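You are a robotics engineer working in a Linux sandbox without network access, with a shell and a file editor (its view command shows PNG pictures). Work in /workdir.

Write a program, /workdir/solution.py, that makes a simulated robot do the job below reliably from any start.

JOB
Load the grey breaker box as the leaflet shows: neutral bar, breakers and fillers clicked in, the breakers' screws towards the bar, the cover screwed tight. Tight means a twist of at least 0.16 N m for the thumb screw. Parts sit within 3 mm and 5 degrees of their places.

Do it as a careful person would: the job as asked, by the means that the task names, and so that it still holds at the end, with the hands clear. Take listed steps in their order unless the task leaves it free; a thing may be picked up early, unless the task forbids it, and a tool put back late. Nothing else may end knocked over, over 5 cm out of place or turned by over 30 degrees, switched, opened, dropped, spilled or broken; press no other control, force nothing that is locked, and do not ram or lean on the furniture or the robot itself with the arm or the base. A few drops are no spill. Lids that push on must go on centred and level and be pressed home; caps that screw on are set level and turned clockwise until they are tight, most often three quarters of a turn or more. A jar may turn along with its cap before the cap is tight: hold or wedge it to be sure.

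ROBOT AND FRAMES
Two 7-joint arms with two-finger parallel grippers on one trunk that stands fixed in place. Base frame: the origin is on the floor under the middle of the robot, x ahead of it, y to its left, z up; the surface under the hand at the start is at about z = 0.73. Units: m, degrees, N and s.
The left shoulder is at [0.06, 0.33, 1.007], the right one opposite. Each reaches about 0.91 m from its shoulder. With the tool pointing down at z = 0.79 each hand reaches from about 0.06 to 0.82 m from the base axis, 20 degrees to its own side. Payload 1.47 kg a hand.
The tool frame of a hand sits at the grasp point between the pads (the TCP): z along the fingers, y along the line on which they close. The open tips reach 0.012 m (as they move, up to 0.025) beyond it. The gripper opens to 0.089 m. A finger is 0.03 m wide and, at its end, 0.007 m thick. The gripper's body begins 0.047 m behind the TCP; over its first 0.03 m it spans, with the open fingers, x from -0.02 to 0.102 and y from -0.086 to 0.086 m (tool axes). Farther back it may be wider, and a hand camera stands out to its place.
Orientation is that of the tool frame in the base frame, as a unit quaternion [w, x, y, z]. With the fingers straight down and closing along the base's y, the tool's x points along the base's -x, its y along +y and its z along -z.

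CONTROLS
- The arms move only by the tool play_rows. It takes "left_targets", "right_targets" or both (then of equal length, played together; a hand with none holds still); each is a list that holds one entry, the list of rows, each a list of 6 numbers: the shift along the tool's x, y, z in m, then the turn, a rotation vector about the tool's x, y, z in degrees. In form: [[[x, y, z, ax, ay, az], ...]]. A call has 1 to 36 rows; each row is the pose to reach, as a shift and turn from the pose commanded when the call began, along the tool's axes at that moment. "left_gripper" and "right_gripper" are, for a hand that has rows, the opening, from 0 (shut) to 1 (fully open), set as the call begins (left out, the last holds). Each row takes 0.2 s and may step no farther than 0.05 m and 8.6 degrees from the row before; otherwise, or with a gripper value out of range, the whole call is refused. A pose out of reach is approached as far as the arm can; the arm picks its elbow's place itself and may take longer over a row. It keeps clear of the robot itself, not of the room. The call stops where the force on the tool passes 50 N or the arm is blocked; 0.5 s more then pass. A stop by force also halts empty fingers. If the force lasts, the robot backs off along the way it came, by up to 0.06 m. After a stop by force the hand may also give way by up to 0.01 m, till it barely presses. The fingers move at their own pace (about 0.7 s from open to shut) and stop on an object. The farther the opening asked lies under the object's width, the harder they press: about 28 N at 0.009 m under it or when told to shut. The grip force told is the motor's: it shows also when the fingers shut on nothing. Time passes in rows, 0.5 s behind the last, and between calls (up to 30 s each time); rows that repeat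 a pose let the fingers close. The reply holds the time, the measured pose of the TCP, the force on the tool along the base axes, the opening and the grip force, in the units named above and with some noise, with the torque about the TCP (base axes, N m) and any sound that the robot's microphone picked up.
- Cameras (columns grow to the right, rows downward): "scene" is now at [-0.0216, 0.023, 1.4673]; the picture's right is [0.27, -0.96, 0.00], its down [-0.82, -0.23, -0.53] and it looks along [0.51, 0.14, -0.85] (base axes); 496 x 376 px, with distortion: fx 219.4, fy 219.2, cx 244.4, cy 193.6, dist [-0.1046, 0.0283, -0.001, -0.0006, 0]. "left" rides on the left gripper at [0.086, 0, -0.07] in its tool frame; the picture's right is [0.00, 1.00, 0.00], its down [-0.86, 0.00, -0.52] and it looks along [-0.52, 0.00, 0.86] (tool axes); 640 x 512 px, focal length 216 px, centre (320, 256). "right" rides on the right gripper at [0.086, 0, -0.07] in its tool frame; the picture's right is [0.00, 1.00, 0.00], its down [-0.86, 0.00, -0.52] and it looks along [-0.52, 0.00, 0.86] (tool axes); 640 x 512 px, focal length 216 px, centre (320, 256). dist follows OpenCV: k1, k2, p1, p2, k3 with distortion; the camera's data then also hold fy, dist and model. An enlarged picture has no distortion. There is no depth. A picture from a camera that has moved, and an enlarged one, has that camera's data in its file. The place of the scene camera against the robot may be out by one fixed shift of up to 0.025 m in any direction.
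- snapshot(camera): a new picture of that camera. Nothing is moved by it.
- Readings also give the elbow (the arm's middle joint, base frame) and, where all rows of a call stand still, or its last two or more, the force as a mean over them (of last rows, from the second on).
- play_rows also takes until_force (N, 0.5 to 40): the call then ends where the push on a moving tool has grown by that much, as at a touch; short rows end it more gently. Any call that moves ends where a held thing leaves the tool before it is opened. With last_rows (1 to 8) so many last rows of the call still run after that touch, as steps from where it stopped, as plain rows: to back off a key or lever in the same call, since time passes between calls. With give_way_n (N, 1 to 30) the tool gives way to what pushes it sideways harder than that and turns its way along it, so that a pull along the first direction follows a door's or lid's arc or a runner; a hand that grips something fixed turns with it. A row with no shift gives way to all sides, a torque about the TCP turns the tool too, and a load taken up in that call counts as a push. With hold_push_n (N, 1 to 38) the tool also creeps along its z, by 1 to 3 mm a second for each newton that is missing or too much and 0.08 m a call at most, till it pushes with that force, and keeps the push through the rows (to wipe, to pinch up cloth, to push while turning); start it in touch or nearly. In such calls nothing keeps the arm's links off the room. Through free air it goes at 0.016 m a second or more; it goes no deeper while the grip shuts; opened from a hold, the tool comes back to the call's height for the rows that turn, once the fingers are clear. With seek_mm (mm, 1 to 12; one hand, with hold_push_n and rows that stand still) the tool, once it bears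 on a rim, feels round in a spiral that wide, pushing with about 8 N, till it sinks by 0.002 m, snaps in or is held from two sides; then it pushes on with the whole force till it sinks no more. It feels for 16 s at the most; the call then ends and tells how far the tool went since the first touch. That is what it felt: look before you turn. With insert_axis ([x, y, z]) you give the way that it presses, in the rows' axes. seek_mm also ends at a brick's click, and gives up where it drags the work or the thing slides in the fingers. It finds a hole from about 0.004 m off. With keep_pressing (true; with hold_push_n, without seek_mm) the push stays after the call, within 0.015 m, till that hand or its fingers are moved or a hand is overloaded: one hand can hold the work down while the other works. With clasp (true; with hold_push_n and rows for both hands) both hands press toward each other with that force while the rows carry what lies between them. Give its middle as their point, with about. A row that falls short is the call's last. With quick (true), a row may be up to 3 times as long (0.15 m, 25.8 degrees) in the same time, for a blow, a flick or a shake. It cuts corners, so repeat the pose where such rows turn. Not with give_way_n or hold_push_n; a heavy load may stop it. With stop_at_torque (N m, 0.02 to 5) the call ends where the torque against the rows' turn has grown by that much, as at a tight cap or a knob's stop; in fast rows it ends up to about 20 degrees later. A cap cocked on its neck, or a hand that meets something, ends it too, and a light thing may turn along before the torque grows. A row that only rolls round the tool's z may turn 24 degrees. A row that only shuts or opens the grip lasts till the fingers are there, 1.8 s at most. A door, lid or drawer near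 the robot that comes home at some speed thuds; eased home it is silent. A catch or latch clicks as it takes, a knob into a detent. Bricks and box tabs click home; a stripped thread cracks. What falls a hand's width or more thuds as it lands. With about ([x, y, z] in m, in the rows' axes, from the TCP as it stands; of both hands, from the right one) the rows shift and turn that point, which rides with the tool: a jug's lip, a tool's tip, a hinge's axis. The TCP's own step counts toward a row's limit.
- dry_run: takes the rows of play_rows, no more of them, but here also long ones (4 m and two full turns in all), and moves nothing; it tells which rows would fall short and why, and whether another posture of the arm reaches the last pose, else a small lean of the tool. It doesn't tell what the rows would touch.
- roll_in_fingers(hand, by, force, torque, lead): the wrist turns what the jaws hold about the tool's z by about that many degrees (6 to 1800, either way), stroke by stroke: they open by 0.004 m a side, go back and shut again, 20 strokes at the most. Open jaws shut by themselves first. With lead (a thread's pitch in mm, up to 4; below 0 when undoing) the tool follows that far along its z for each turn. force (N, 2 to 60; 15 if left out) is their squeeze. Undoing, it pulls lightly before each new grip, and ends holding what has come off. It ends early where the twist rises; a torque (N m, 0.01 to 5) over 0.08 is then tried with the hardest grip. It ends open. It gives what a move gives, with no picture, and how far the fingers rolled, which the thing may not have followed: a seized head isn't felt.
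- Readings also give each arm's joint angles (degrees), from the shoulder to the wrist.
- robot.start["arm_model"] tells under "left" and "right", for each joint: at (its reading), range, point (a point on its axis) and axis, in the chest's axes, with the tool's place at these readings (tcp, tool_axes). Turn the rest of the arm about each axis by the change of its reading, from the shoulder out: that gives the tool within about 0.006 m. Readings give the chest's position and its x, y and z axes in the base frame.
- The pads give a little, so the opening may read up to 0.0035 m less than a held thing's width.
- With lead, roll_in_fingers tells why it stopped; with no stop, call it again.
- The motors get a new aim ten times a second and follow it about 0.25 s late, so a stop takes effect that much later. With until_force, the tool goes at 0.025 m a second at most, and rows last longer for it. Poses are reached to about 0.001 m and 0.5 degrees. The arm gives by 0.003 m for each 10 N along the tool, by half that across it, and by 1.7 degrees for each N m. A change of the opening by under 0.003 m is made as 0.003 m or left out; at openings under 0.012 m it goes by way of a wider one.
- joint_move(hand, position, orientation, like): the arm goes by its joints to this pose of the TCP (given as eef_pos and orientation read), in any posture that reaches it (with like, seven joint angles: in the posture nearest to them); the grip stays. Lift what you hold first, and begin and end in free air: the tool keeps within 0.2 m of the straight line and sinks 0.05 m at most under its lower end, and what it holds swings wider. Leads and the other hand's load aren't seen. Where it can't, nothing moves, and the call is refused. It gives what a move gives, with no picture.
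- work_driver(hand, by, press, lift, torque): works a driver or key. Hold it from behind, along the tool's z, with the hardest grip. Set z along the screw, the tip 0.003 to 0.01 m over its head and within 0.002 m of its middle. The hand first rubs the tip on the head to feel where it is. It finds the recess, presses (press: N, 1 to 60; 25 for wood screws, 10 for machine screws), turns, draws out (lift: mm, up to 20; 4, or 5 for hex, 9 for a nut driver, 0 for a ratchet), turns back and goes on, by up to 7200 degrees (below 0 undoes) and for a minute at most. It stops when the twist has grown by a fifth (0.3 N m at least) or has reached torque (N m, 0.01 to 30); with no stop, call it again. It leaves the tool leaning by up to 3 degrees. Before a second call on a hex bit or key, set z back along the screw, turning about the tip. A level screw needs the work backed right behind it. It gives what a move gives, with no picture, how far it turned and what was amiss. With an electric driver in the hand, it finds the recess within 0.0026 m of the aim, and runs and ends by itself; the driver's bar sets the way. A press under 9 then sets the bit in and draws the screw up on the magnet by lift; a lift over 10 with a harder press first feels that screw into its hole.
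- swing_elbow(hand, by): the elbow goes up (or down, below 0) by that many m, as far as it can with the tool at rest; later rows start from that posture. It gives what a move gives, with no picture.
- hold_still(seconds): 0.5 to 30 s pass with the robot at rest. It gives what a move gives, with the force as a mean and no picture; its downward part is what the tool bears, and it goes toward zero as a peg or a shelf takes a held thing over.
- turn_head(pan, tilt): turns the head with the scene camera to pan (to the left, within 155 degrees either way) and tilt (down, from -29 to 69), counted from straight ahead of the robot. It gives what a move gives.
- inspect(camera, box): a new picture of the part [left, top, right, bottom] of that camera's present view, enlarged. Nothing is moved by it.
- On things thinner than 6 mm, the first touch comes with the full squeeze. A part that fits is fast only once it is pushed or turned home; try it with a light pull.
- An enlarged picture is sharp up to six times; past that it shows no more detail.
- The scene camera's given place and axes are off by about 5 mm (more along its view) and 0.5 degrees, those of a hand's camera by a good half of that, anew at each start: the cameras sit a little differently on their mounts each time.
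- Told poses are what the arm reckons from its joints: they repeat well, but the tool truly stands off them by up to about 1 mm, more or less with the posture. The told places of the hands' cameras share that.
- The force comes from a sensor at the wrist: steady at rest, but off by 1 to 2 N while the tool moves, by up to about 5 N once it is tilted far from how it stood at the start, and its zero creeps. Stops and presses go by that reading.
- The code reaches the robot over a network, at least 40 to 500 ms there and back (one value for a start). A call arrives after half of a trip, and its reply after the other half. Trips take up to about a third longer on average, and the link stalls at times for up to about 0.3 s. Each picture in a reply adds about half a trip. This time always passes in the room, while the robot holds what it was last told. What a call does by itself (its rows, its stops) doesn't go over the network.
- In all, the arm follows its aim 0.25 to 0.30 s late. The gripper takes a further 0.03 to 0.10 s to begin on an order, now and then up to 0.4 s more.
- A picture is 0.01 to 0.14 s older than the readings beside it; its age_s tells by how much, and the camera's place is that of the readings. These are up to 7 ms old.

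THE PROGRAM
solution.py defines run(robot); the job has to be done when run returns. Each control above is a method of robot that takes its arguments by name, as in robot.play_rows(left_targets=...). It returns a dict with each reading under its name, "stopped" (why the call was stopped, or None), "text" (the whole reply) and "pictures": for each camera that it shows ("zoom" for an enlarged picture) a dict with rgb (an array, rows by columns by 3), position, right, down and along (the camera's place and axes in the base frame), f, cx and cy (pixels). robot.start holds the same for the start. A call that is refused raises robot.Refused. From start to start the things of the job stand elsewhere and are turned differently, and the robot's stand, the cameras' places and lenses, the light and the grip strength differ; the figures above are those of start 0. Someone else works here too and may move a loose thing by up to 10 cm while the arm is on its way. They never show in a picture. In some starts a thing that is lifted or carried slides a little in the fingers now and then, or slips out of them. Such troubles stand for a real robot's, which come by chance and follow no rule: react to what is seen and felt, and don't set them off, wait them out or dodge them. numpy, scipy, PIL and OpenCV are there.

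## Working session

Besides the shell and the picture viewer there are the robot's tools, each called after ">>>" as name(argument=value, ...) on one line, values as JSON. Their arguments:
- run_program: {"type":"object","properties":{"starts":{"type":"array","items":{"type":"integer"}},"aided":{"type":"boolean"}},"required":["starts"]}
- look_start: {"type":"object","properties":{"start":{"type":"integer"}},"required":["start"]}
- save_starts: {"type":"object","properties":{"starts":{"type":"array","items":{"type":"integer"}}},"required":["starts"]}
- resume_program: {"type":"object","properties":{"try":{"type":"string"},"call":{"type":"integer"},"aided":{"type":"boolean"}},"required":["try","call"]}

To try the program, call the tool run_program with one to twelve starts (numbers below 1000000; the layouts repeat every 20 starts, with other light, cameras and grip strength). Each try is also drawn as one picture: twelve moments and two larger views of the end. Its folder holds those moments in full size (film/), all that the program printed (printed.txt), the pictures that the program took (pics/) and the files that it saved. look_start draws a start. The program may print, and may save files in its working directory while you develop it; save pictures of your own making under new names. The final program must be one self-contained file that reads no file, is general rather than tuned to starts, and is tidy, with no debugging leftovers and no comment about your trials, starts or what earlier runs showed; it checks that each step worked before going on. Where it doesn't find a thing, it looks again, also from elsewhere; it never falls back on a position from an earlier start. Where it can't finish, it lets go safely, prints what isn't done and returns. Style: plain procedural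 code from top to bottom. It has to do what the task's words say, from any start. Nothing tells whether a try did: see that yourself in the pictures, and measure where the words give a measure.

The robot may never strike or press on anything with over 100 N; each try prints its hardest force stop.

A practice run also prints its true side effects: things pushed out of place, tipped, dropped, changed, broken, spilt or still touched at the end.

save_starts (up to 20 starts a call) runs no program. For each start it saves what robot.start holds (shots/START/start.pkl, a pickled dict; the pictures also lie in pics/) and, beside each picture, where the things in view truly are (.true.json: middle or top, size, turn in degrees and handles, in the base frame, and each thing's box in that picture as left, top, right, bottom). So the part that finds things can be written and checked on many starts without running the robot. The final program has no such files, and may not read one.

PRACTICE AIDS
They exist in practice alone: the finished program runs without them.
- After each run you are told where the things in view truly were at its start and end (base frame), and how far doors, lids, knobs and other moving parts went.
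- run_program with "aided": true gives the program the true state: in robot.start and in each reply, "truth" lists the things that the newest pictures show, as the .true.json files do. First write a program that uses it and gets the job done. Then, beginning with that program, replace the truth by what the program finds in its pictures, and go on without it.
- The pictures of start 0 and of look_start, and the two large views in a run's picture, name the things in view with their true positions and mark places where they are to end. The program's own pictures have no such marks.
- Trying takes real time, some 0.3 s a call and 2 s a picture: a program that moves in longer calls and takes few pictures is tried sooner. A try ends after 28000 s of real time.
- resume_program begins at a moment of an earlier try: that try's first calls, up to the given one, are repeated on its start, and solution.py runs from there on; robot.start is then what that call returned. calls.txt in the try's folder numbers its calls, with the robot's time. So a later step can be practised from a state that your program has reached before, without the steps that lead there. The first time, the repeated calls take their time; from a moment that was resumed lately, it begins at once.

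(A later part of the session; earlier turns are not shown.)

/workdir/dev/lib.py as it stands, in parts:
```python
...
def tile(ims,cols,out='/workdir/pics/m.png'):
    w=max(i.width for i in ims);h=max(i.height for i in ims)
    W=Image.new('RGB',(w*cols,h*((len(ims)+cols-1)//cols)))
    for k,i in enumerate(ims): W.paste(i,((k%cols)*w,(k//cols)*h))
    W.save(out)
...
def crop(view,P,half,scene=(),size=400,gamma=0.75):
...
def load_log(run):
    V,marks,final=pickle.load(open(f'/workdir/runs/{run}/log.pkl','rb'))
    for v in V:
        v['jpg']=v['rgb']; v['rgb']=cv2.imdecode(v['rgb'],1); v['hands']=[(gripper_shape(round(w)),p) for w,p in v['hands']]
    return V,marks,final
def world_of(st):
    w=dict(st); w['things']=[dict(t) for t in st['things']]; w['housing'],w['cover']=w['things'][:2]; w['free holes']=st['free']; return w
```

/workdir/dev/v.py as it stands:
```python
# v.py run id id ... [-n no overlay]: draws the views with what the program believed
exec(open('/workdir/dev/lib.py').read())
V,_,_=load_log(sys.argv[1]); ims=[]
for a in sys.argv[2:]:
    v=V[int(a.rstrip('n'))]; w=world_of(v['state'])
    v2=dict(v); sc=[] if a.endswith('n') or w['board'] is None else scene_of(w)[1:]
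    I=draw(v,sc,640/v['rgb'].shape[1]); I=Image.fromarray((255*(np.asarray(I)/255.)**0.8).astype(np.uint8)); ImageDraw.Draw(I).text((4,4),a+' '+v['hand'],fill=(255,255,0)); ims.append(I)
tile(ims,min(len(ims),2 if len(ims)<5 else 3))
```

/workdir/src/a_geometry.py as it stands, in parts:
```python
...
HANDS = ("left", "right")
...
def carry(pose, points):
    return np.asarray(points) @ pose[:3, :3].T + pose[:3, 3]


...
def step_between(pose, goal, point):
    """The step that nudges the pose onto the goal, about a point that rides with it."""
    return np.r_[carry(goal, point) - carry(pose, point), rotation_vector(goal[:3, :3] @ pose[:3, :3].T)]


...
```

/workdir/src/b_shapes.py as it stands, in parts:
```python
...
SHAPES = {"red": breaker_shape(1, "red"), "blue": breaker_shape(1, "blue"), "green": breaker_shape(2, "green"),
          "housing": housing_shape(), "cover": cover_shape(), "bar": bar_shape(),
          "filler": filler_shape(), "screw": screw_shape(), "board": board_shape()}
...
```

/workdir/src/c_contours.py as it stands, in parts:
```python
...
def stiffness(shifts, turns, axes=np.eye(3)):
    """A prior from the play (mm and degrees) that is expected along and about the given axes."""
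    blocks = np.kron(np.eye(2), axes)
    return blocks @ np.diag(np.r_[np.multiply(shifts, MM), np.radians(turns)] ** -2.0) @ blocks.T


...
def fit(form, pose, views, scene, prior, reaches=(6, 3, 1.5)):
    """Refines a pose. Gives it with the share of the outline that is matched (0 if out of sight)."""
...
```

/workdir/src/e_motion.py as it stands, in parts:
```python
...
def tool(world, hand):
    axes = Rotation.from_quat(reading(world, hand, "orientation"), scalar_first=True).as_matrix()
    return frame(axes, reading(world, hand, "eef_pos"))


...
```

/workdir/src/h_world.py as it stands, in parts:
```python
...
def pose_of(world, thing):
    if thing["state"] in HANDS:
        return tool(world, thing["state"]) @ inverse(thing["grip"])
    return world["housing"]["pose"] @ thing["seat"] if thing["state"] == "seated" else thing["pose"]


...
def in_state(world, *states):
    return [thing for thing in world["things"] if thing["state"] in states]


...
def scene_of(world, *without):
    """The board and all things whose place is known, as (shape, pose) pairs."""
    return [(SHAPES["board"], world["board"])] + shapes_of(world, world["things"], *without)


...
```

>>> run_program(starts=[23], aided=true)

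```text
start 23: the program ran to its end; ended at 100 s after 42 calls; force stops 0; side effects: none; picture: runs/016_start23/film.png
truly, at the start (base frame, m): breaker housing middle [0.488, 0.04, 0.773], turned -91.0 degrees; breaker cover middle [0.491, 0.4, 0.77], turned -91.0 degrees; neutral bar middle [0.277, 0.562, 0.747], turned -73.0 degrees; double breaker middle [0.298, 0.445, 0.767], turned -2.0 degrees; twenty amp breaker middle [0.313, 0.076, 0.778], turned -91.0 degrees; fifteen amp breaker middle [0.314, 0.196, 0.778], turned -91.0 degrees; twenty amp breaker middle [0.235, -0.134, 0.754], turned -75.0 degrees; twenty amp breaker middle [0.315, 0.256, 0.778], turned -91.0 degrees; fifteen amp breaker middle [0.278, -0.257, 0.754], turned -108.0 degrees; fifteen amp breaker middle [0.314, 0.136, 0.778], turned -91.0 degrees; filler plate middle [0.367, -0.246, 0.755], turned -14.0 degrees; filler plate middle [0.409, -0.158, 0.755], turned -73.0 degrees; thumb screw middle [0.464, -0.189, 0.761], turned -91.0 degrees; thumb screw middle [0.516, -0.19, 0.761], turned -91.0 degrees; thumb screw middle [0.464, -0.241, 0.761], turned -91.0 degrees; thumb screw middle [0.516, -0.242, 0.761], turned -91.0 degrees
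truly, at the end (base frame, m): breaker housing middle [0.488, 0.04, 0.773], turned -91.0 degrees; breaker cover middle [0.491, 0.4, 0.77], turned -91.0 degrees; neutral bar middle [0.277, 0.562, 0.747], turned -73.0 degrees; double breaker middle [0.298, 0.445, 0.767], turned -2.0 degrees; twenty amp breaker middle [0.313, 0.076, 0.778], turned -91.0 degrees; fifteen amp breaker middle [0.314, 0.196, 0.778], turned -91.0 degrees; twenty amp breaker middle [0.235, -0.134, 0.754], turned -75.0 degrees; twenty amp breaker middle [0.315, 0.256, 0.778], turned -91.0 degrees; fifteen amp breaker middle [0.278, -0.257, 0.754], turned -108.0 degrees; fifteen amp breaker middle [0.314, 0.136, 0.778], turned -91.0 degrees; filler plate middle [0.367, -0.246, 0.755], turned -14.0 degrees; filler plate middle [0.409, -0.158, 0.755], turned -73.0 degrees; thumb screw middle [0.464, -0.189, 0.761], turned -91.0 degrees; thumb screw middle [0.516, -0.19, 0.761], turned -91.0 degrees; thumb screw middle [0.464, -0.241, 0.761], turned -91.0 degrees; thumb screw middle [0.516, -0.242, 0.761], turned -91.0 degrees
9 180 l [41, 63, 21, 22, -19, 96, 49] el [26, 13, 110] err 31 0 t34
   model [ 0.676 61.123]
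 up l [41, 63, 21, 22, -18, 96, 49] el [26, 13, 110] err 31 0 t36
 again l [42, 64, 20, 19, -18, 98, 48] el [26, 13, 109] err 31 0 t37
 back l [-15, -32, -14, 140, -8, 71, -25] el [-5, 31, 128] err 1 0 t41
 up l [-15, -32, -14, 140, -8, 71, -25] el [-5, 31, 128] err 1 0 t42
 go 0.3 -0.1 270 l [-44, -32, 92, 111, 34, 72, 126] el [-2, 18, 125] err 1 0 t46
   model [  0.462 165.832]
 up l [-53, -12, 110, 112, 13, 64, 141] el [5, 24, 129] err 1 0 t47
 again l [-54, -13, 110, 112, 13, 64, 141] el [5, 23, 129] err 1 0 t48
 back l [-104, 97, 135, 132, -62, 128, 34] el [2, 62, 101] err 2 0 t52
park r [12, -39, -35, 139, -22, 76, -11] el [-8, -39, 126]  t52
 up r [-5, -34, -22, 140, -13, 73, -20] el [-7, -34, 128] err 0 0 t53
clock: 53.4
left_eef_pos: [0.3311, 0.4993, 0.9987]
left_orientation: [0.0, 1.0, 0.0, 0.0]
left_contact_force: [0.1, -0.1, 0.0]
left_wrist_torque: [0.01, 0.01, 0.01]
left_grip_width: 0.0888
left_grasp_
 go 0.505 -0.14 90 r [38, 39, 14, 64, -9, 78, -39] el [23, -18, 120] err 5 0 t57
   model [  0.605 -28.435]
 up r [38, 39, 14, 64, -9, 78, -39] el [23, -18, 120] err 5 0 t58
 again r [38, 38, 14, 65, -9, 78, -39] el [23, -18, 121] err 1 0 t60
 back r [-6, -33, -22, 139, -12, 72, -21] el [-6, -34, 128] err 4 0 t64
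 up r [-19, -31, -10, 140, -6, 71, -27] el [-4, -30, 128] err 4 0 t65
 go 0.46 -0.19 270 r [31, 46, 40, 59, -28, 84, 155] el [25, -18, 118] err 3 0 t69
   model [  0.614 157.431]
 up r [32, 46, 38, 59, -27, 83, 154] el [25, -18, 118] err 2 0 t70
 again r [31, 45, 38, 61, -27, 82, 155] el [25, -18, 118] err 1 0 t72
 back r [-16, -32, -13, 140, -7, 71, -25] el [-5, -31, 128] err 2 0 t76
 up r [-16, -32, -13, 140, -7, 71, -25] el [-5, -31, 128] err 2 0 t77
 go 0.56 -0.19 180 r [42, 65, 20, 17, -17, 98, 48] el [26, -12, 109] err 33 0 t81
   model [ 0.676 61.123]
 up r [42, 64, 20, 19, -18, 98, 48] el [26, -13, 109] err 33 0 t83
 again r [41, 63, 20, 22, -18, 96, 49] el [26, -13, 110] err 32 0 t84
 back r [-20, -31, -10, 140, -6, 71, -27] el [-5, -30, 128] err 2 0 t88
 up r [-20, -31, -10, 140, -6, 71, -27] el [-5, -30, 128] err 2 0 t89
 go 0.3 -0.1 270 r [-44, -38, 89, 110, 39, 75, 122] el [-3, -17, 124] err 2 0 t93
   model [  0.462 165.832]
 up r [-73, -7, 132, 112, 6, 63, 146] el [8, -25, 129] err 1 0 t95
 again r [-73, -7, 132, 112, 6, 63, 146] el [8, -25, 129] err 0 0 t96
 back r [-112, 90, 132, 133, -59, 119, 30] el [-1, -62, 104] err 3 0 t100
```

```bash
cd /workdir; awk '/LOWER_INTO/{p=1} /CLICK_IN|PUT_COVER/{p=0} p' runs/015_start23/debug.txt | awk '$1>300' | sed 's/q\[.*\]  */ /; s/play //; s/STOP stopped in row/ST/; s/(.* hand): the force on.*//' | cut -c1-120 | head -75
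```

```text
 329.4 LOWER_INTO green [504.8, 140.6, 841.3] [0.3, -0.3, -90.6]
 331.3       #206 r [504.9, 134.4, 906.1] F[0.0, -0.4, -0.5] w44.0  
 335.0       #207 r [504.2, 134.6, 840.1] F[0.0, -0.3, -0.5] w44.0  
 336.4       #208 r [504.7, 136.4, 837.4] F[0.0, -0.7, -0.5] w44.0  
 339.1       #209 r [504.4, 136.5, 827.6] F[0.0, -0.9, -0.3] w44.0  ST 11 
 340.3       #210 r [504.4, 136.6, 827.5] F[-0.9, -1.6, 2.8] w44.0  
 341.5       #211 r [504.5, 136.6, 827.4] F[-2.6, -2.8, 7.5] w44.0  
 342.8       #212 r [504.6, 136.6, 827.4] F[-4.0, -3.0, 10.4] w44.0  
 344.0       #213 r [504.7, 136.7, 827.3] F[-5.7, -4.4, 15.2] w44.0  
 345.2       #214 r [504.9, 136.8, 827.2] F[-6.8, -5.2, 18.0] w44.0  
 346.4       #215 r [504.2, 136.3, 826.1] F[-8.0, -6.6, 21.3] w44.0  heard: snap 
 347.6       #216 r [504.2, 136.3, 826.1] F[-2.6, -1.8, 7.5] w44.0  
 348.8       #217 r [504.2, 136.3, 826.1] F[-1.0, -1.5, 3.2] w44.0  
 350.1       #218 r [504.2, 136.3, 826.1] F[-0.1, -1.0, 2.4] w44.0  
 351.3       #219 r [504.2, 136.3, 826.1] F[1.2, 0.3, -0.1] w44.0  
 353.7       #220 r [504.8, 135.5, 826.0] F[0.1, -0.4, -0.2] w56.4  
 355.3       #221 r [504.7, 135.5, 906.2] F[0.4, -0.6, -0.4] w56.4  
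 380.8 LOWER_INTO red [505.1, 103.6, 839.2] [-0.1, -0.2, -90.0]
 382.7       #238 l [503.9, 95.9, 907.0] F[0.0, -0.1, -1.3] w44.0  
 386.4       #239 l [503.5, 96.8, 838.7] F[-0.1, 0.0, -1.2] w44.0  
 388.0       #240 l [504.5, 97.4, 837.3] F[-0.1, -0.1, -1.2] w44.0  
 390.5       #241 l [503.9, 97.2, 827.3] F[-0.3, 0.7, 0.0] w44.0  ST 10 
 391.7       #242 l [504.1, 97.2, 827.3] F[-1.6, 1.0, 3.9] w44.0  
 392.9       #243 l [504.4, 97.1, 827.2] F[-4.5, 2.1, 10.6] w44.0  
 394.1       #244 l [504.3, 97.0, 827.2] F[-4.8, 2.9, 14.2] w44.0  
 395.3       #245 l [504.4, 96.9, 827.1] F[-6.5, 3.7, 18.3] w44.0  
 396.5       #246 l [504.6, 96.4, 826.7] F[-8.5, 4.2, 24.1] w44.0  
 397.8       #247 l [503.7, 97.3, 825.2] F[-11.5, 5.5, 26.6] w44.0  heard: snap 
 399.0       #248 l [503.6, 97.4, 825.3] F[-2.1, 1.3, 4.3] w44.0  
 400.2       #249 l [503.6, 97.4, 825.3] F[0.4, 0.0, -0.3] w44.0  
 401.6       #250 l [503.6, 97.4, 825.2] F[0.3, -0.2, -0.2] w56.4  
 403.2       #251 l [503.8, 96.8, 905.7] F[0.1, -0.1, -0.4] w56.4  
 422.8 LOWER_INTO blue [505.1, 77.4, 839.1] [-0.1, -0.5, -90.1]
 424.7       #266 l [504.3, 70.3, 906.6] F[-0.1, -0.3, -1.3] w44.0  
 428.4       #267 l [504.3, 71.2, 839.9] F[0.2, -0.1, -1.3] w44.0  
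 429.8       #268 l [504.3, 71.4, 837.3] F[-0.1, -0.2, -1.3] w44.0  
 432.1       #269 l [504.0, 71.7, 829.1] F[-0.2, -0.2, -1.3] w44.0  ST 8 
 433.3       #270 l [503.7, 71.7, 827.7] F[-1.6, -1.7, -0.6] w44.0  
 434.5       #271 l [503.7, 71.6, 827.6] F[-2.5, -0.8, 3.7] w44.0  
 435.7       #272 l [504.0, 71.4, 827.5] F[-5.0, 0.3, 10.2] w44.0  
 436.9       #273 l [504.1, 71.3, 827.4] F[-6.5, 1.0, 14.5] w44.0  
 438.2       #274 l [504.2, 71.2, 827.3] F[-8.7, 1.8, 20.3] w44.0  
 439.4       #275 l [504.3, 71.1, 827.0] F[-9.7, 1.5, 24.0] w44.0  
 440.6       #276 l [503.9, 71.8, 825.7] F[-14.1, 3.9, 27.6] w44.0  heard: snap 
 441.8       #277 l [503.8, 71.8, 825.7] F[-2.9, -0.8, 4.1] w44.0  
 443.0       #278 l [503.7, 71.8, 825.7] F[0.0, -0.8, 0.0] w44.0  
 444.4       #279 l [504.7, 71.9, 825.8] F[-0.3, -0.1, -0.2] w56.4  
 446.0       #280 l [504.4, 71.7, 905.8] F[-0.2, -0.3, -0.2] w56.4  
 465.5 LOWER_INTO red [504.8, 51.1, 842.2] [0.1, 1.0, -90.8]
 467.5       #295 l [504.5, 47.1, 904.1] F[0.2, -0.6, -1.0] w44.0  
 471.2       #296 l [503.8, 47.6, 837.5] F[-0.1, -0.1, -1.4] w44.0  
 472.6       #297 l [504.9, 47.8, 835.6] F[-0.2, -0.4, -1.3] w44.0  
 474.2       #298 l [504.7, 47.8, 830.4] F[0.0, -0.4, -1.3] w44.0  ST 5 
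 475.6       #299 l [504.8, 46.7, 835.5] F[-0.2, -0.2, -1.1] w44.0  
 477.4       #300 l [504.2, 46.8, 829.2] F[-0.3, 0.4, -0.7] w44.0  ST 6 
 478.9       #301 l [504.5, 48.2, 835.7] F[0.6, -2.6, -1.4] w44.0  
 480.4       #302 l [504.4, 49.2, 830.7] F[0.2, -1.6, -1.8] w44.0  heard: pop ST 5 
 481.8       #303 l [505.9, 48.1, 836.1] F[-0.2, -1.6, -1.7] w44.0  heard: snap 
 483.7       #304 l [505.0, 48.1, 830.2] F[-1.4, -1.3, -1.3] w44.0  ST 6 
 485.1       #305 l [504.0, 48.0, 836.5] F[0.6, -1.2, -1.2] w44.0  
 487.4       #306 l [503.5, 48.6, 826.5] F[0.0, -0.8, 0.2] w44.0  heard: pop ST 9 
 488.9       #307 l [503.5, 48.5, 826.5] F[0.3, 0.1, 0.0] w56.4  
 490.5       #308 l [504.0, 50.6, 906.6] F[0.4, -0.4, -0.1] w56.4  
 554.4 LOWER_INTO red [504.0, 0.4, 840.8] [-0.5, -0.7, -90.6]
 556.3       #349 r [504.1, 7.3, 906.2] F[0.2, -0.5, -0.5] w44.0  
 560.0       #350 r [504.1, 6.8, 838.5] F[0.3, -0.4, -0.4] w44.0  
 561.4       #351 r [504.0, 8.1, 837.1] F[0.2, -0.9, -0.3] w44.0  
 564.0       #352 r [504.0, 7.6, 826.7] F[0.3, -1.2, -0.3] w44.0  ST 10 
 565.2       #353 r [504.0, 7.6, 826.6] F[-1.6, -2.3, 3.8] w44.0  
 566.4       #354 r [504.0, 7.9, 826.5] F[-2.4, -4.2, 9.3] w44.0  
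 567.6       #355 r [504.0, 8.0, 826.4] F[-3.3, -5.3, 12.7] w44.0  
 568.8       #356 r [504.2, 8.7, 826.5] F[-4.3, -6.6, 17.6] w44.0  
 570.0       #357 r [504.2, 9.9, 825.9] F[-5.2, -6.5, 20.6] w44.0  
 571.2       #358 r [504.3, 11.2, 825.3] F[-5.9, -7.0, 23.9] w44.0  
 572.5       #359 r [503.6, 9.1, 824.4] F[-9.5, -12.6, 28.1] w44.0  heard: snap 
```

```bash
cd /workdir; awk '$1>=446 && $1<=466' runs/015_start23/debug.txt | sed 's/q\[.*\]  */ /; s/play //' | cut -c1-130; python dev/v.py 015_start23 61 63 59 71
```

```text
 446.0       #280 l [504.4, 71.7, 905.8] F[-0.2, -0.3, -0.2] w56.4  
 446.0 CLICK_IN red
 446.0    plan red loose 0.9 [('l', 9)] 
 446.0    plan red loose 5.1 [('l', 16), ('r', 8)] 
 446.0 HOLD_OVER red [315.4, 256.4, 742.1] [0.0, 0.0, -90.5]
 446.0    plan red loose 0.9 [('l', 9)] 
 446.0 TAKE left red [315.4, 256.4, 742.1] [0.0, 0.0, -90.5] 9
 449.2       #281 l [504.4, 71.7, 905.8] F[-0.3, -0.3, -0.4] w56.4  
 451.7       #283 l [315.4, 249.9, 918.5] F[-0.2, -0.1, -0.5] w56.4  
 451.7     fit red [61] 0.90 [0.4, -3.4, 0.2, -0.0, -0.0, -4.5] 
 451.7     way red [0.7] 
 452.7       #286 l [315.3, 247.1, 918.4] F[-0.1, -0.1, -0.2] w56.4  
 458.1       #287 l [314.6, 246.9, 815.4] F[-0.1, -0.4, -0.1] w56.4  
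 459.3       #288 l [315.7, 247.2, 813.3] F[0.1, -0.5, -0.2] w56.4  
 460.8       #289 l [315.6, 247.2, 813.4] F[-0.1, -0.6, 0.1] w44.0  
 462.4       #290 l [315.0, 246.9, 898.6] F[0.0, -0.1, -1.6] w44.0  
 462.4    plan red left 0.9 [('l', 104)] 
 465.5       #292 l [504.3, 45.7, 911.8] F[0.2, 0.0, -1.2] w44.0  
 465.5     fit red [63] 0.81 [0.3, -1.1, 2.4, 1.2, 0.0, -0.1] 
 465.5     way red [0.35] 
 465.5     fit housing [62, 63] 0.59 [0.4, -0.2, 0.2, -0.1, 0.1, -0.0] 
 465.5    plan red left 1.9 [('l', 104)] 
 465.5 LOWER_INTO red [504.8, 51.1, 842.2] [0.1, 1.0, -90.8]
```

View /workdir/pics/m.png

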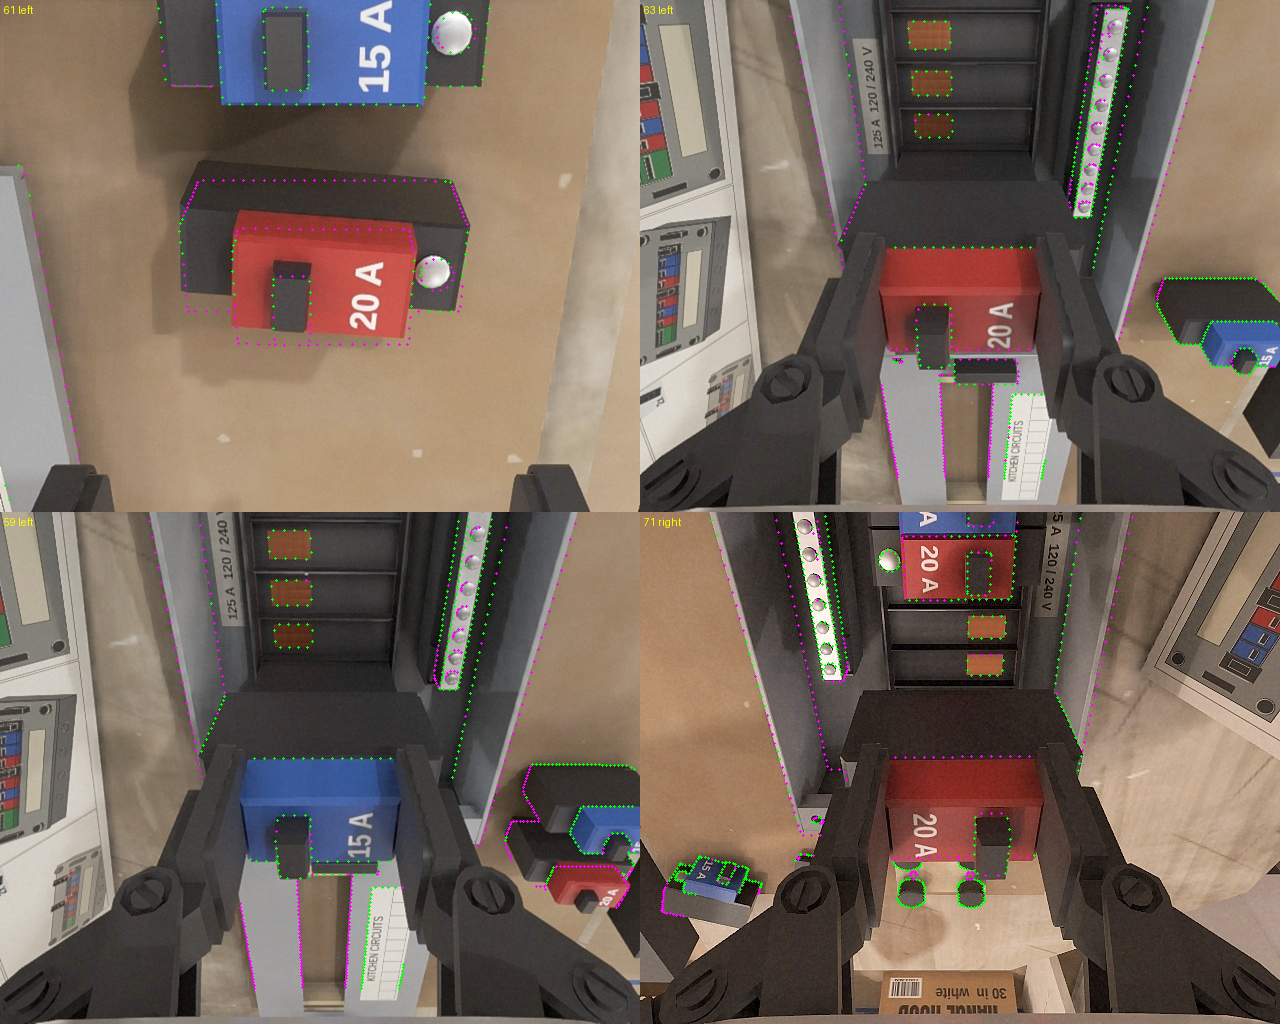

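```bash
cd /workdir; grep heard runs/015_start23/debug.txt | sed 's/q\[[^]]*\]//g; s/play //' | cut -c1-170; awk '$1>=712 && $1<=745' runs/015_start23/debug.txt | sed 's/q\[[^]]*\]//g; s/play //; s/STOP stopped in row/ST/; s/: the force on.*//' | cut -c1-170;  awk '$1>=1146 && $1<=1156' runs/015_start23/debug.txt | sed 's/q\[[^]]*\]//g; s/play //; s/STOP stopped in row/ST/; s/: the force on.*//' | cut -c1-170 | head -8; cat runs/015_start23/calls.txt | sed -n '300,303p' | cut -c1-600
```

```text
 157.6       #95 r [435.8, 40.4, 813.5] F[-0.1, -0.3, -0.3] w0.0   heard: snap STOP stopped in row 12 (right hand): the force on the tool changed by as much as was asked;
 346.4       #215 r [504.2, 136.3, 826.1] F[-8.0, -6.6, 21.3] w44.0   heard: snap 
 397.8       #247 l [503.7, 97.3, 825.2] F[-11.5, 5.5, 26.6] w44.0   heard: snap 
 440.6       #276 l [503.9, 71.8, 825.7] F[-14.1, 3.9, 27.6] w44.0   heard: snap 
 480.4       #302 l [504.4, 49.2, 830.7] F[0.2, -1.6, -1.8] w44.0   heard: pop STOP stopped in row 5 (left hand): the force on the tool changed by as much as was asked; t
 481.8       #303 l [505.9, 48.1, 836.1] F[-0.2, -1.6, -1.7] w44.0   heard: snap 
 487.4       #306 l [503.5, 48.6, 826.5] F[0.0, -0.8, 0.2] w44.0   heard: pop STOP stopped in row 9 (left hand): the force on the tool changed by as much as was asked; th
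 572.5       #359 r [503.6, 9.1, 824.4] F[-9.5, -12.6, 28.1] w44.0   heard: snap 
 618.7       #388 l [503.0, -29.6, 825.8] F[-8.1, 9.4, 22.9] w44.0   heard: snap 
 693.8       #435 l [503.0, -55.3, 826.2] F[-7.2, 10.8, 26.7] w44.0   heard: snap 
 712.8       #446 r [490.4, 206.6, 892.7] F[-0.5, -0.6, -0.6] w66.4    
 712.8     fit cover [82, 83] 0.86 [0.2, 0.4, -0.6, -0.0, -0.0, -0.0] 
 718.4       #449 l [492.6, 545.2, 790.9] F[0.0, -0.4, 0.3] w66.4  r [490.1, 243.2, 792.8] F[-0.6, -0.5, -0.2] w66.4    
 720.0       #450 l [492.5, 545.1, 790.9] F[0.4, -0.9, 1.3] w50.0  r [490.0, 243.0, 792.9] F[-1.8, -1.3, 0.5] w50.0    
 722.0       #451 l [494.3, 544.5, 877.9] F[0.1, 0.3, -1.6] w50.0  r [490.7, 242.9, 878.9] F[-0.4, -0.4, -4.0] w50.0    
 726.2       #452 l [492.5, 185.3, 875.7] F[0.6, -0.1, -3.4] w50.0  r [487.3, -115.5, 877.4] F[-1.3, -0.5, -2.2] w50.0    
 726.2     fit housing [84, 85] 0.80 [2.8, 0.3, -0.1, -0.0, -0.0, -1.1] 
 726.2     fit cover [84, 85] 0.69 [-1.6, 0.1, -0.4, 0.2, -0.3, -0.8] 
 728.2       #455 l [496.6, 185.5, 859.7] F[0.4, 0.0, -2.6] w50.0  r [487.8, -115.3, 864.5] F[-0.9, -0.7, -3.6] w50.0    
 730.4       #456 l [497.1, 185.7, 848.5] F[0.2, -0.8, -2.4] w50.0  r [488.1, -114.8, 853.4] F[-1.0, -0.2, -2.2] w50.0    ST 8 (right hand)
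 731.8       #457 l [497.6, 184.9, 859.6] F[0.0, -2.1, -1.7] w50.0  r [488.4, -115.9, 864.3] F[-0.6, 1.4, -4.2] w50.0    
 734.1       #458 l [498.0, 185.6, 848.1] F[0.1, -1.2, -1.5] w50.0  r [488.9, -115.3, 853.5] F[-1.0, -0.1, -3.5] w50.0    ST 9 (left hand)
 735.5       #459 l [494.7, 185.7, 859.0] F[-0.5, -1.8, -2.4] w50.0  r [486.1, -115.0, 864.5] F[-0.2, 0.9, -3.4] w50.0    
 738.0       #460 l [495.2, 185.6, 847.1] F[-0.6, 0.2, -0.3] w50.0  r [486.1, -115.1, 852.2] F[-0.4, 0.3, -2.8] w50.0    ST 9 (left hand)
 739.4       #461 l [497.1, 184.0, 859.2] F[-1.6, -1.6, -2.8] w50.0  r [488.0, -116.7, 865.1] F[1.3, 1.0, -3.3] w50.0    
 741.7       #462 l [497.0, 184.0, 848.0] F[-2.3, -0.7, 0.2] w50.0  r [487.2, -116.5, 853.8] F[-0.2, 0.3, -1.6] w50.0    ST 9 (left hand)
 743.1       #463 l [496.1, 187.4, 858.4] F[-1.7, -2.7, -3.0] w50.0  r [486.8, -113.5, 864.6] F[0.8, 2.0, -3.0] w50.0    
1146.3       #696 l [506.1, 187.6, 876.6] F[1.6, 1.8, -3.4] w50.0  r [487.5, -114.0, 878.3] F[-2.2, -1.9, -2.8] w50.0    
1146.3     fit housing [148, 149] 0.68 [-7.4, -0.9, 0.3, 0.0, -0.0, 3.3] 
1146.3     fit cover [148, 149] 0.70 [0.5, -0.5, 1.1, -0.0, -0.2, -0.1] 
1148.4       #699 l [491.0, 186.9, 859.3] F[1.9, 0.6, -3.1] w50.0  r [487.7, -115.7, 861.6] F[-2.8, -1.0, -3.0] w50.0    
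1152.3       #700 l [491.2, 186.8, 832.5] F[-0.1, 0.5, -2.3] w50.0  r [488.4, -115.4, 835.1] F[-0.8, -0.9, -3.3] w50.0    ST 17 (left hand)
1153.7       #701 l [491.2, 186.8, 832.4] F[0.0, -0.4, 0.2] w65.6  r [488.4, -115.4, 835.0] F[-0.3, 0.3, -0.7] w65.6    
1155.3       #702 l [491.0, 168.4, 935.6] F[-0.1, -0.4, -0.1] w65.6  r [487.6, -152.4, 933.4] F[-0.1, 0.2, -0.8] w65.6    
1155.3 SCREW_IN (-146.5, 71.5)
300 477.4 s play_rows
301 478.9 s play_rows
302 480.4 s play_rows
303 481.8 s play_rows
```

```bash
cd /workdir; cat > dev/t16.py <<'E'
exec(open('/workdir/dev/lib.py').read())
V,_,_=load_log('015_start23')
ims=[]
for ids in ([25],[51],[55],[59],[63],[71],[73],[75],[79],[81]):
    v=V[ids[0]]; w=world_of(v['state']); held=in_state(w,*HANDS)
    if not held: continue
    t=held[0]; form=SHAPES[t['kind']]; P=pose_of(w,t); own=tool(w,t['state']); sc=scene_of(w,t)
    print(ids,t['kind'])
    for name,pr in (('fixed',stiffness((.05,.05,.05),(.02,.02,.02),own[:3,:3])),('tight',stiffness((1,.5,.4),(.3,.4,.3),own[:3,:3])),('mid',stiffness((3,1,1),(.5,1,.5),own[:3,:3])),('loose',stiffness((10,1,10),(1,20,1),own[:3,:3]))):
        for re in ((6,3,1.5),(2,1.5)):
            Q,q=fit(form,P,[v],sc,pr,re); print('   ',name,'%.2f'%q,(step_between(P,Q,np.zeros(3))*[1e3,1e3,1e3,57.3,57.3,57.3]).round(1),end='')
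        print()
    if ids[0] in (63,59): ims+= [crop(v,carry(P,form['middle']),0.05,[(form,X)]+sc+[],640) for X in (P,fit(form,P,[v],sc,pr)[0])]
tile(ims,2)
E
python dev/t16.py
```

```text
[25] bar
    fixed 0.58 [ 0. -0.  0.  0.  0. -0.]    fixed 0.58 [ 0. -0.  0.  0.  0. -0.]
    tight 0.66 [ 0.  -0.6  0.2 -0.2 -0.  -0.1]    tight 0.66 [ 0.  -0.6  0.2 -0.2 -0.  -0.1]
    mid 0.74 [ 0.  -0.7  0.6 -0.8 -0.  -0.1]    mid 0.74 [ 0.  -0.7  0.6 -0.8 -0.  -0.1]
    loose 0.72 [ 0.1 -1.3  0.2 -1.8  0.  -0.1]    loose 0.74 [ 0.1 -1.   0.5 -1.5  0.  -0.1]
[51] green
    fixed 0.56 [ 0. -0. -0.  0.  0.  0.]    fixed 0.56 [ 0. -0. -0.  0.  0.  0.]
    tight 0.78 [ 0.4 -0.9 -0.1 -0.1 -0.   0. ]    tight 0.78 [ 0.4 -0.9 -0.1 -0.1 -0.   0. ]
    mid 0.79 [ 0.6 -1.1 -0.1 -0.2 -0.1  0. ]    mid 0.79 [ 0.6 -1.  -0.1 -0.2 -0.1  0. ]
    loose 0.79 [ 0.7 -1.1 -0.1 -0.3 -0.2  0.1]    loose 0.79 [ 0.7 -1.  -0.1 -0.3 -0.3  0.1]
[55] red
    fixed 0.72 [ 0.  0.  0. -0.  0. -0.]    fixed 0.72 [ 0.  0.  0. -0.  0. -0.]
    tight 0.91 [ 0.6  0.1  0.1 -0.   0.   0. ]    tight 0.91 [ 0.6  0.1  0.1 -0.  -0.   0. ]
    mid 0.92 [ 0.7  0.1  0.1 -0.1 -0.   0. ]    mid 0.92 [ 0.7  0.1  0.1 -0.1 -0.   0. ]
    loose 0.93 [ 0.7 -0.1  0.2 -0.1 -0.   0.1]    loose 0.93 [ 0.7 -0.   0.2 -0.1 -0.   0.1]
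[59] blue
    fixed 0.81 [ 0.  0.  0. -0.  0. -0.]    fixed 0.81 [ 0.  0.  0. -0.  0. -0.]
    tight 0.91 [ 0.4  0.1  0.1 -0.   0.   0. ]    tight 0.91 [ 0.4  0.1  0.1 -0.   0.   0. ]
    mid 0.91 [ 0.5  0.1  0.1 -0.1 -0.   0. ]    mid 0.92 [ 0.5  0.1  0.1 -0.1 -0.   0. ]
    loose 0.92 [ 0.5 -0.2  0.  -0.4  0.   0.1]    loose 0.91 [ 0.5 -0.1  0.1 -0.3  0.   0.1]
[63] red
    fixed 0.58 [ 0.  0.  0. -0.  0. -0.]    fixed 0.58 [ 0.  0.  0. -0.  0. -0.]
    tight 0.78 [ 0.6  0.1  0.2 -0.1 -0.  -0. ]    tight 0.79 [ 0.6  0.1  0.2 -0.1 -0.  -0. ]
    mid 0.81 [ 0.7 -0.2  0.6 -0.1 -0.1 -0. ]    mid 0.81 [ 0.7 -0.2  0.6 -0.2 -0.1 -0. ]
    loose 0.81 [ 0.3 -0.3  2.5  1.3  0.  -0.1]    loose 0.85 [ 0.4 -0.9  1.2 -0.3  0.1  0. ]
[71] red
    fixed 0.49 [ 0. -0.  0.  0.  0. -0.]    fixed 0.49 [ 0. -0.  0.  0.  0. -0.]
    tight 0.85 [ 0.2 -0.8  0.3  0.   0.   0. ]    tight 0.86 [ 0.2 -0.8  0.3  0.1  0.   0. ]
    mid 0.88 [ 0.2 -0.7  0.6 -0.   0.   0. ]    mid 0.87 [ 0.2 -0.7  0.6 -0.   0.   0. ]
    loose 0.89 [ 0.  -0.6  1.3 -0.6  0.1  0.1]    loose 0.89 [ 0.  -0.6  1.2 -0.6  0.   0.1]
[75] blue
    fixed 0.75 [ 0.  0.  0. -0. -0. -0.]    fixed 0.76 [ 0.  0.  0. -0. -0. -0.]
    tight 0.86 [ 0.4  0.2  0.1 -0.  -0.   0. ]    tight 0.87 [ 0.4  0.3  0.1 -0.  -0.   0. ]
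    mid 0.88 [ 0.5  0.2  0.2 -0.1  0.   0. ]    mid 0.90 [ 0.5  0.2  0.2 -0.1  0.   0. ]
    loose 0.87 [0.4 0.2 0.3 0.  0.  0.1]    loose 0.88 [0.4 0.2 0.3 0.1 0.  0.1]
[79] blue
    fixed 0.79 [ 0.  0.  0.  0. -0. -0.]    fixed 0.79 [ 0.  0.  0.  0. -0. -0.]
    tight 0.84 [ 0.2  0.2 -0.  -0.  -0.1  0. ]    tight 0.84 [ 0.2  0.2 -0.  -0.  -0.1  0. ]
    mid 0.85 [ 0.3  0.3 -0.2 -0.2 -0.1  0.1]    mid 0.85 [ 0.3  0.3 -0.2 -0.2 -0.1  0.1]
    loose 0.84 [ 0.3  0.3 -0.2 -0.3 -0.3  0.1]    loose 0.85 [ 0.3  0.3 -0.2 -0.3 -0.2  0.1]
[81] blue
    fixed 0.65 [ 0. -0. -0.  0.  0. -0.]    fixed 0.65 [ 0. -0. -0.  0.  0. -0.]
    tight 0.77 [ 0.3 -0.2 -0.1  0.   0.  -0. ]    tight 0.78 [ 0.3 -0.2 -0.1  0.   0.  -0. ]
    mid 0.82 [ 0.5  0.1 -0.4  0.2  0.2  0. ]    mid 0.83 [ 0.5  0.2 -0.5  0.2  0.2 -0. ]
    loose 0.83 [ 0.4  0.2 -0.8  0.   0.3  0.1]    loose 0.83 [ 0.5  0.3 -0.8  0.1  0.3  0. ]
```

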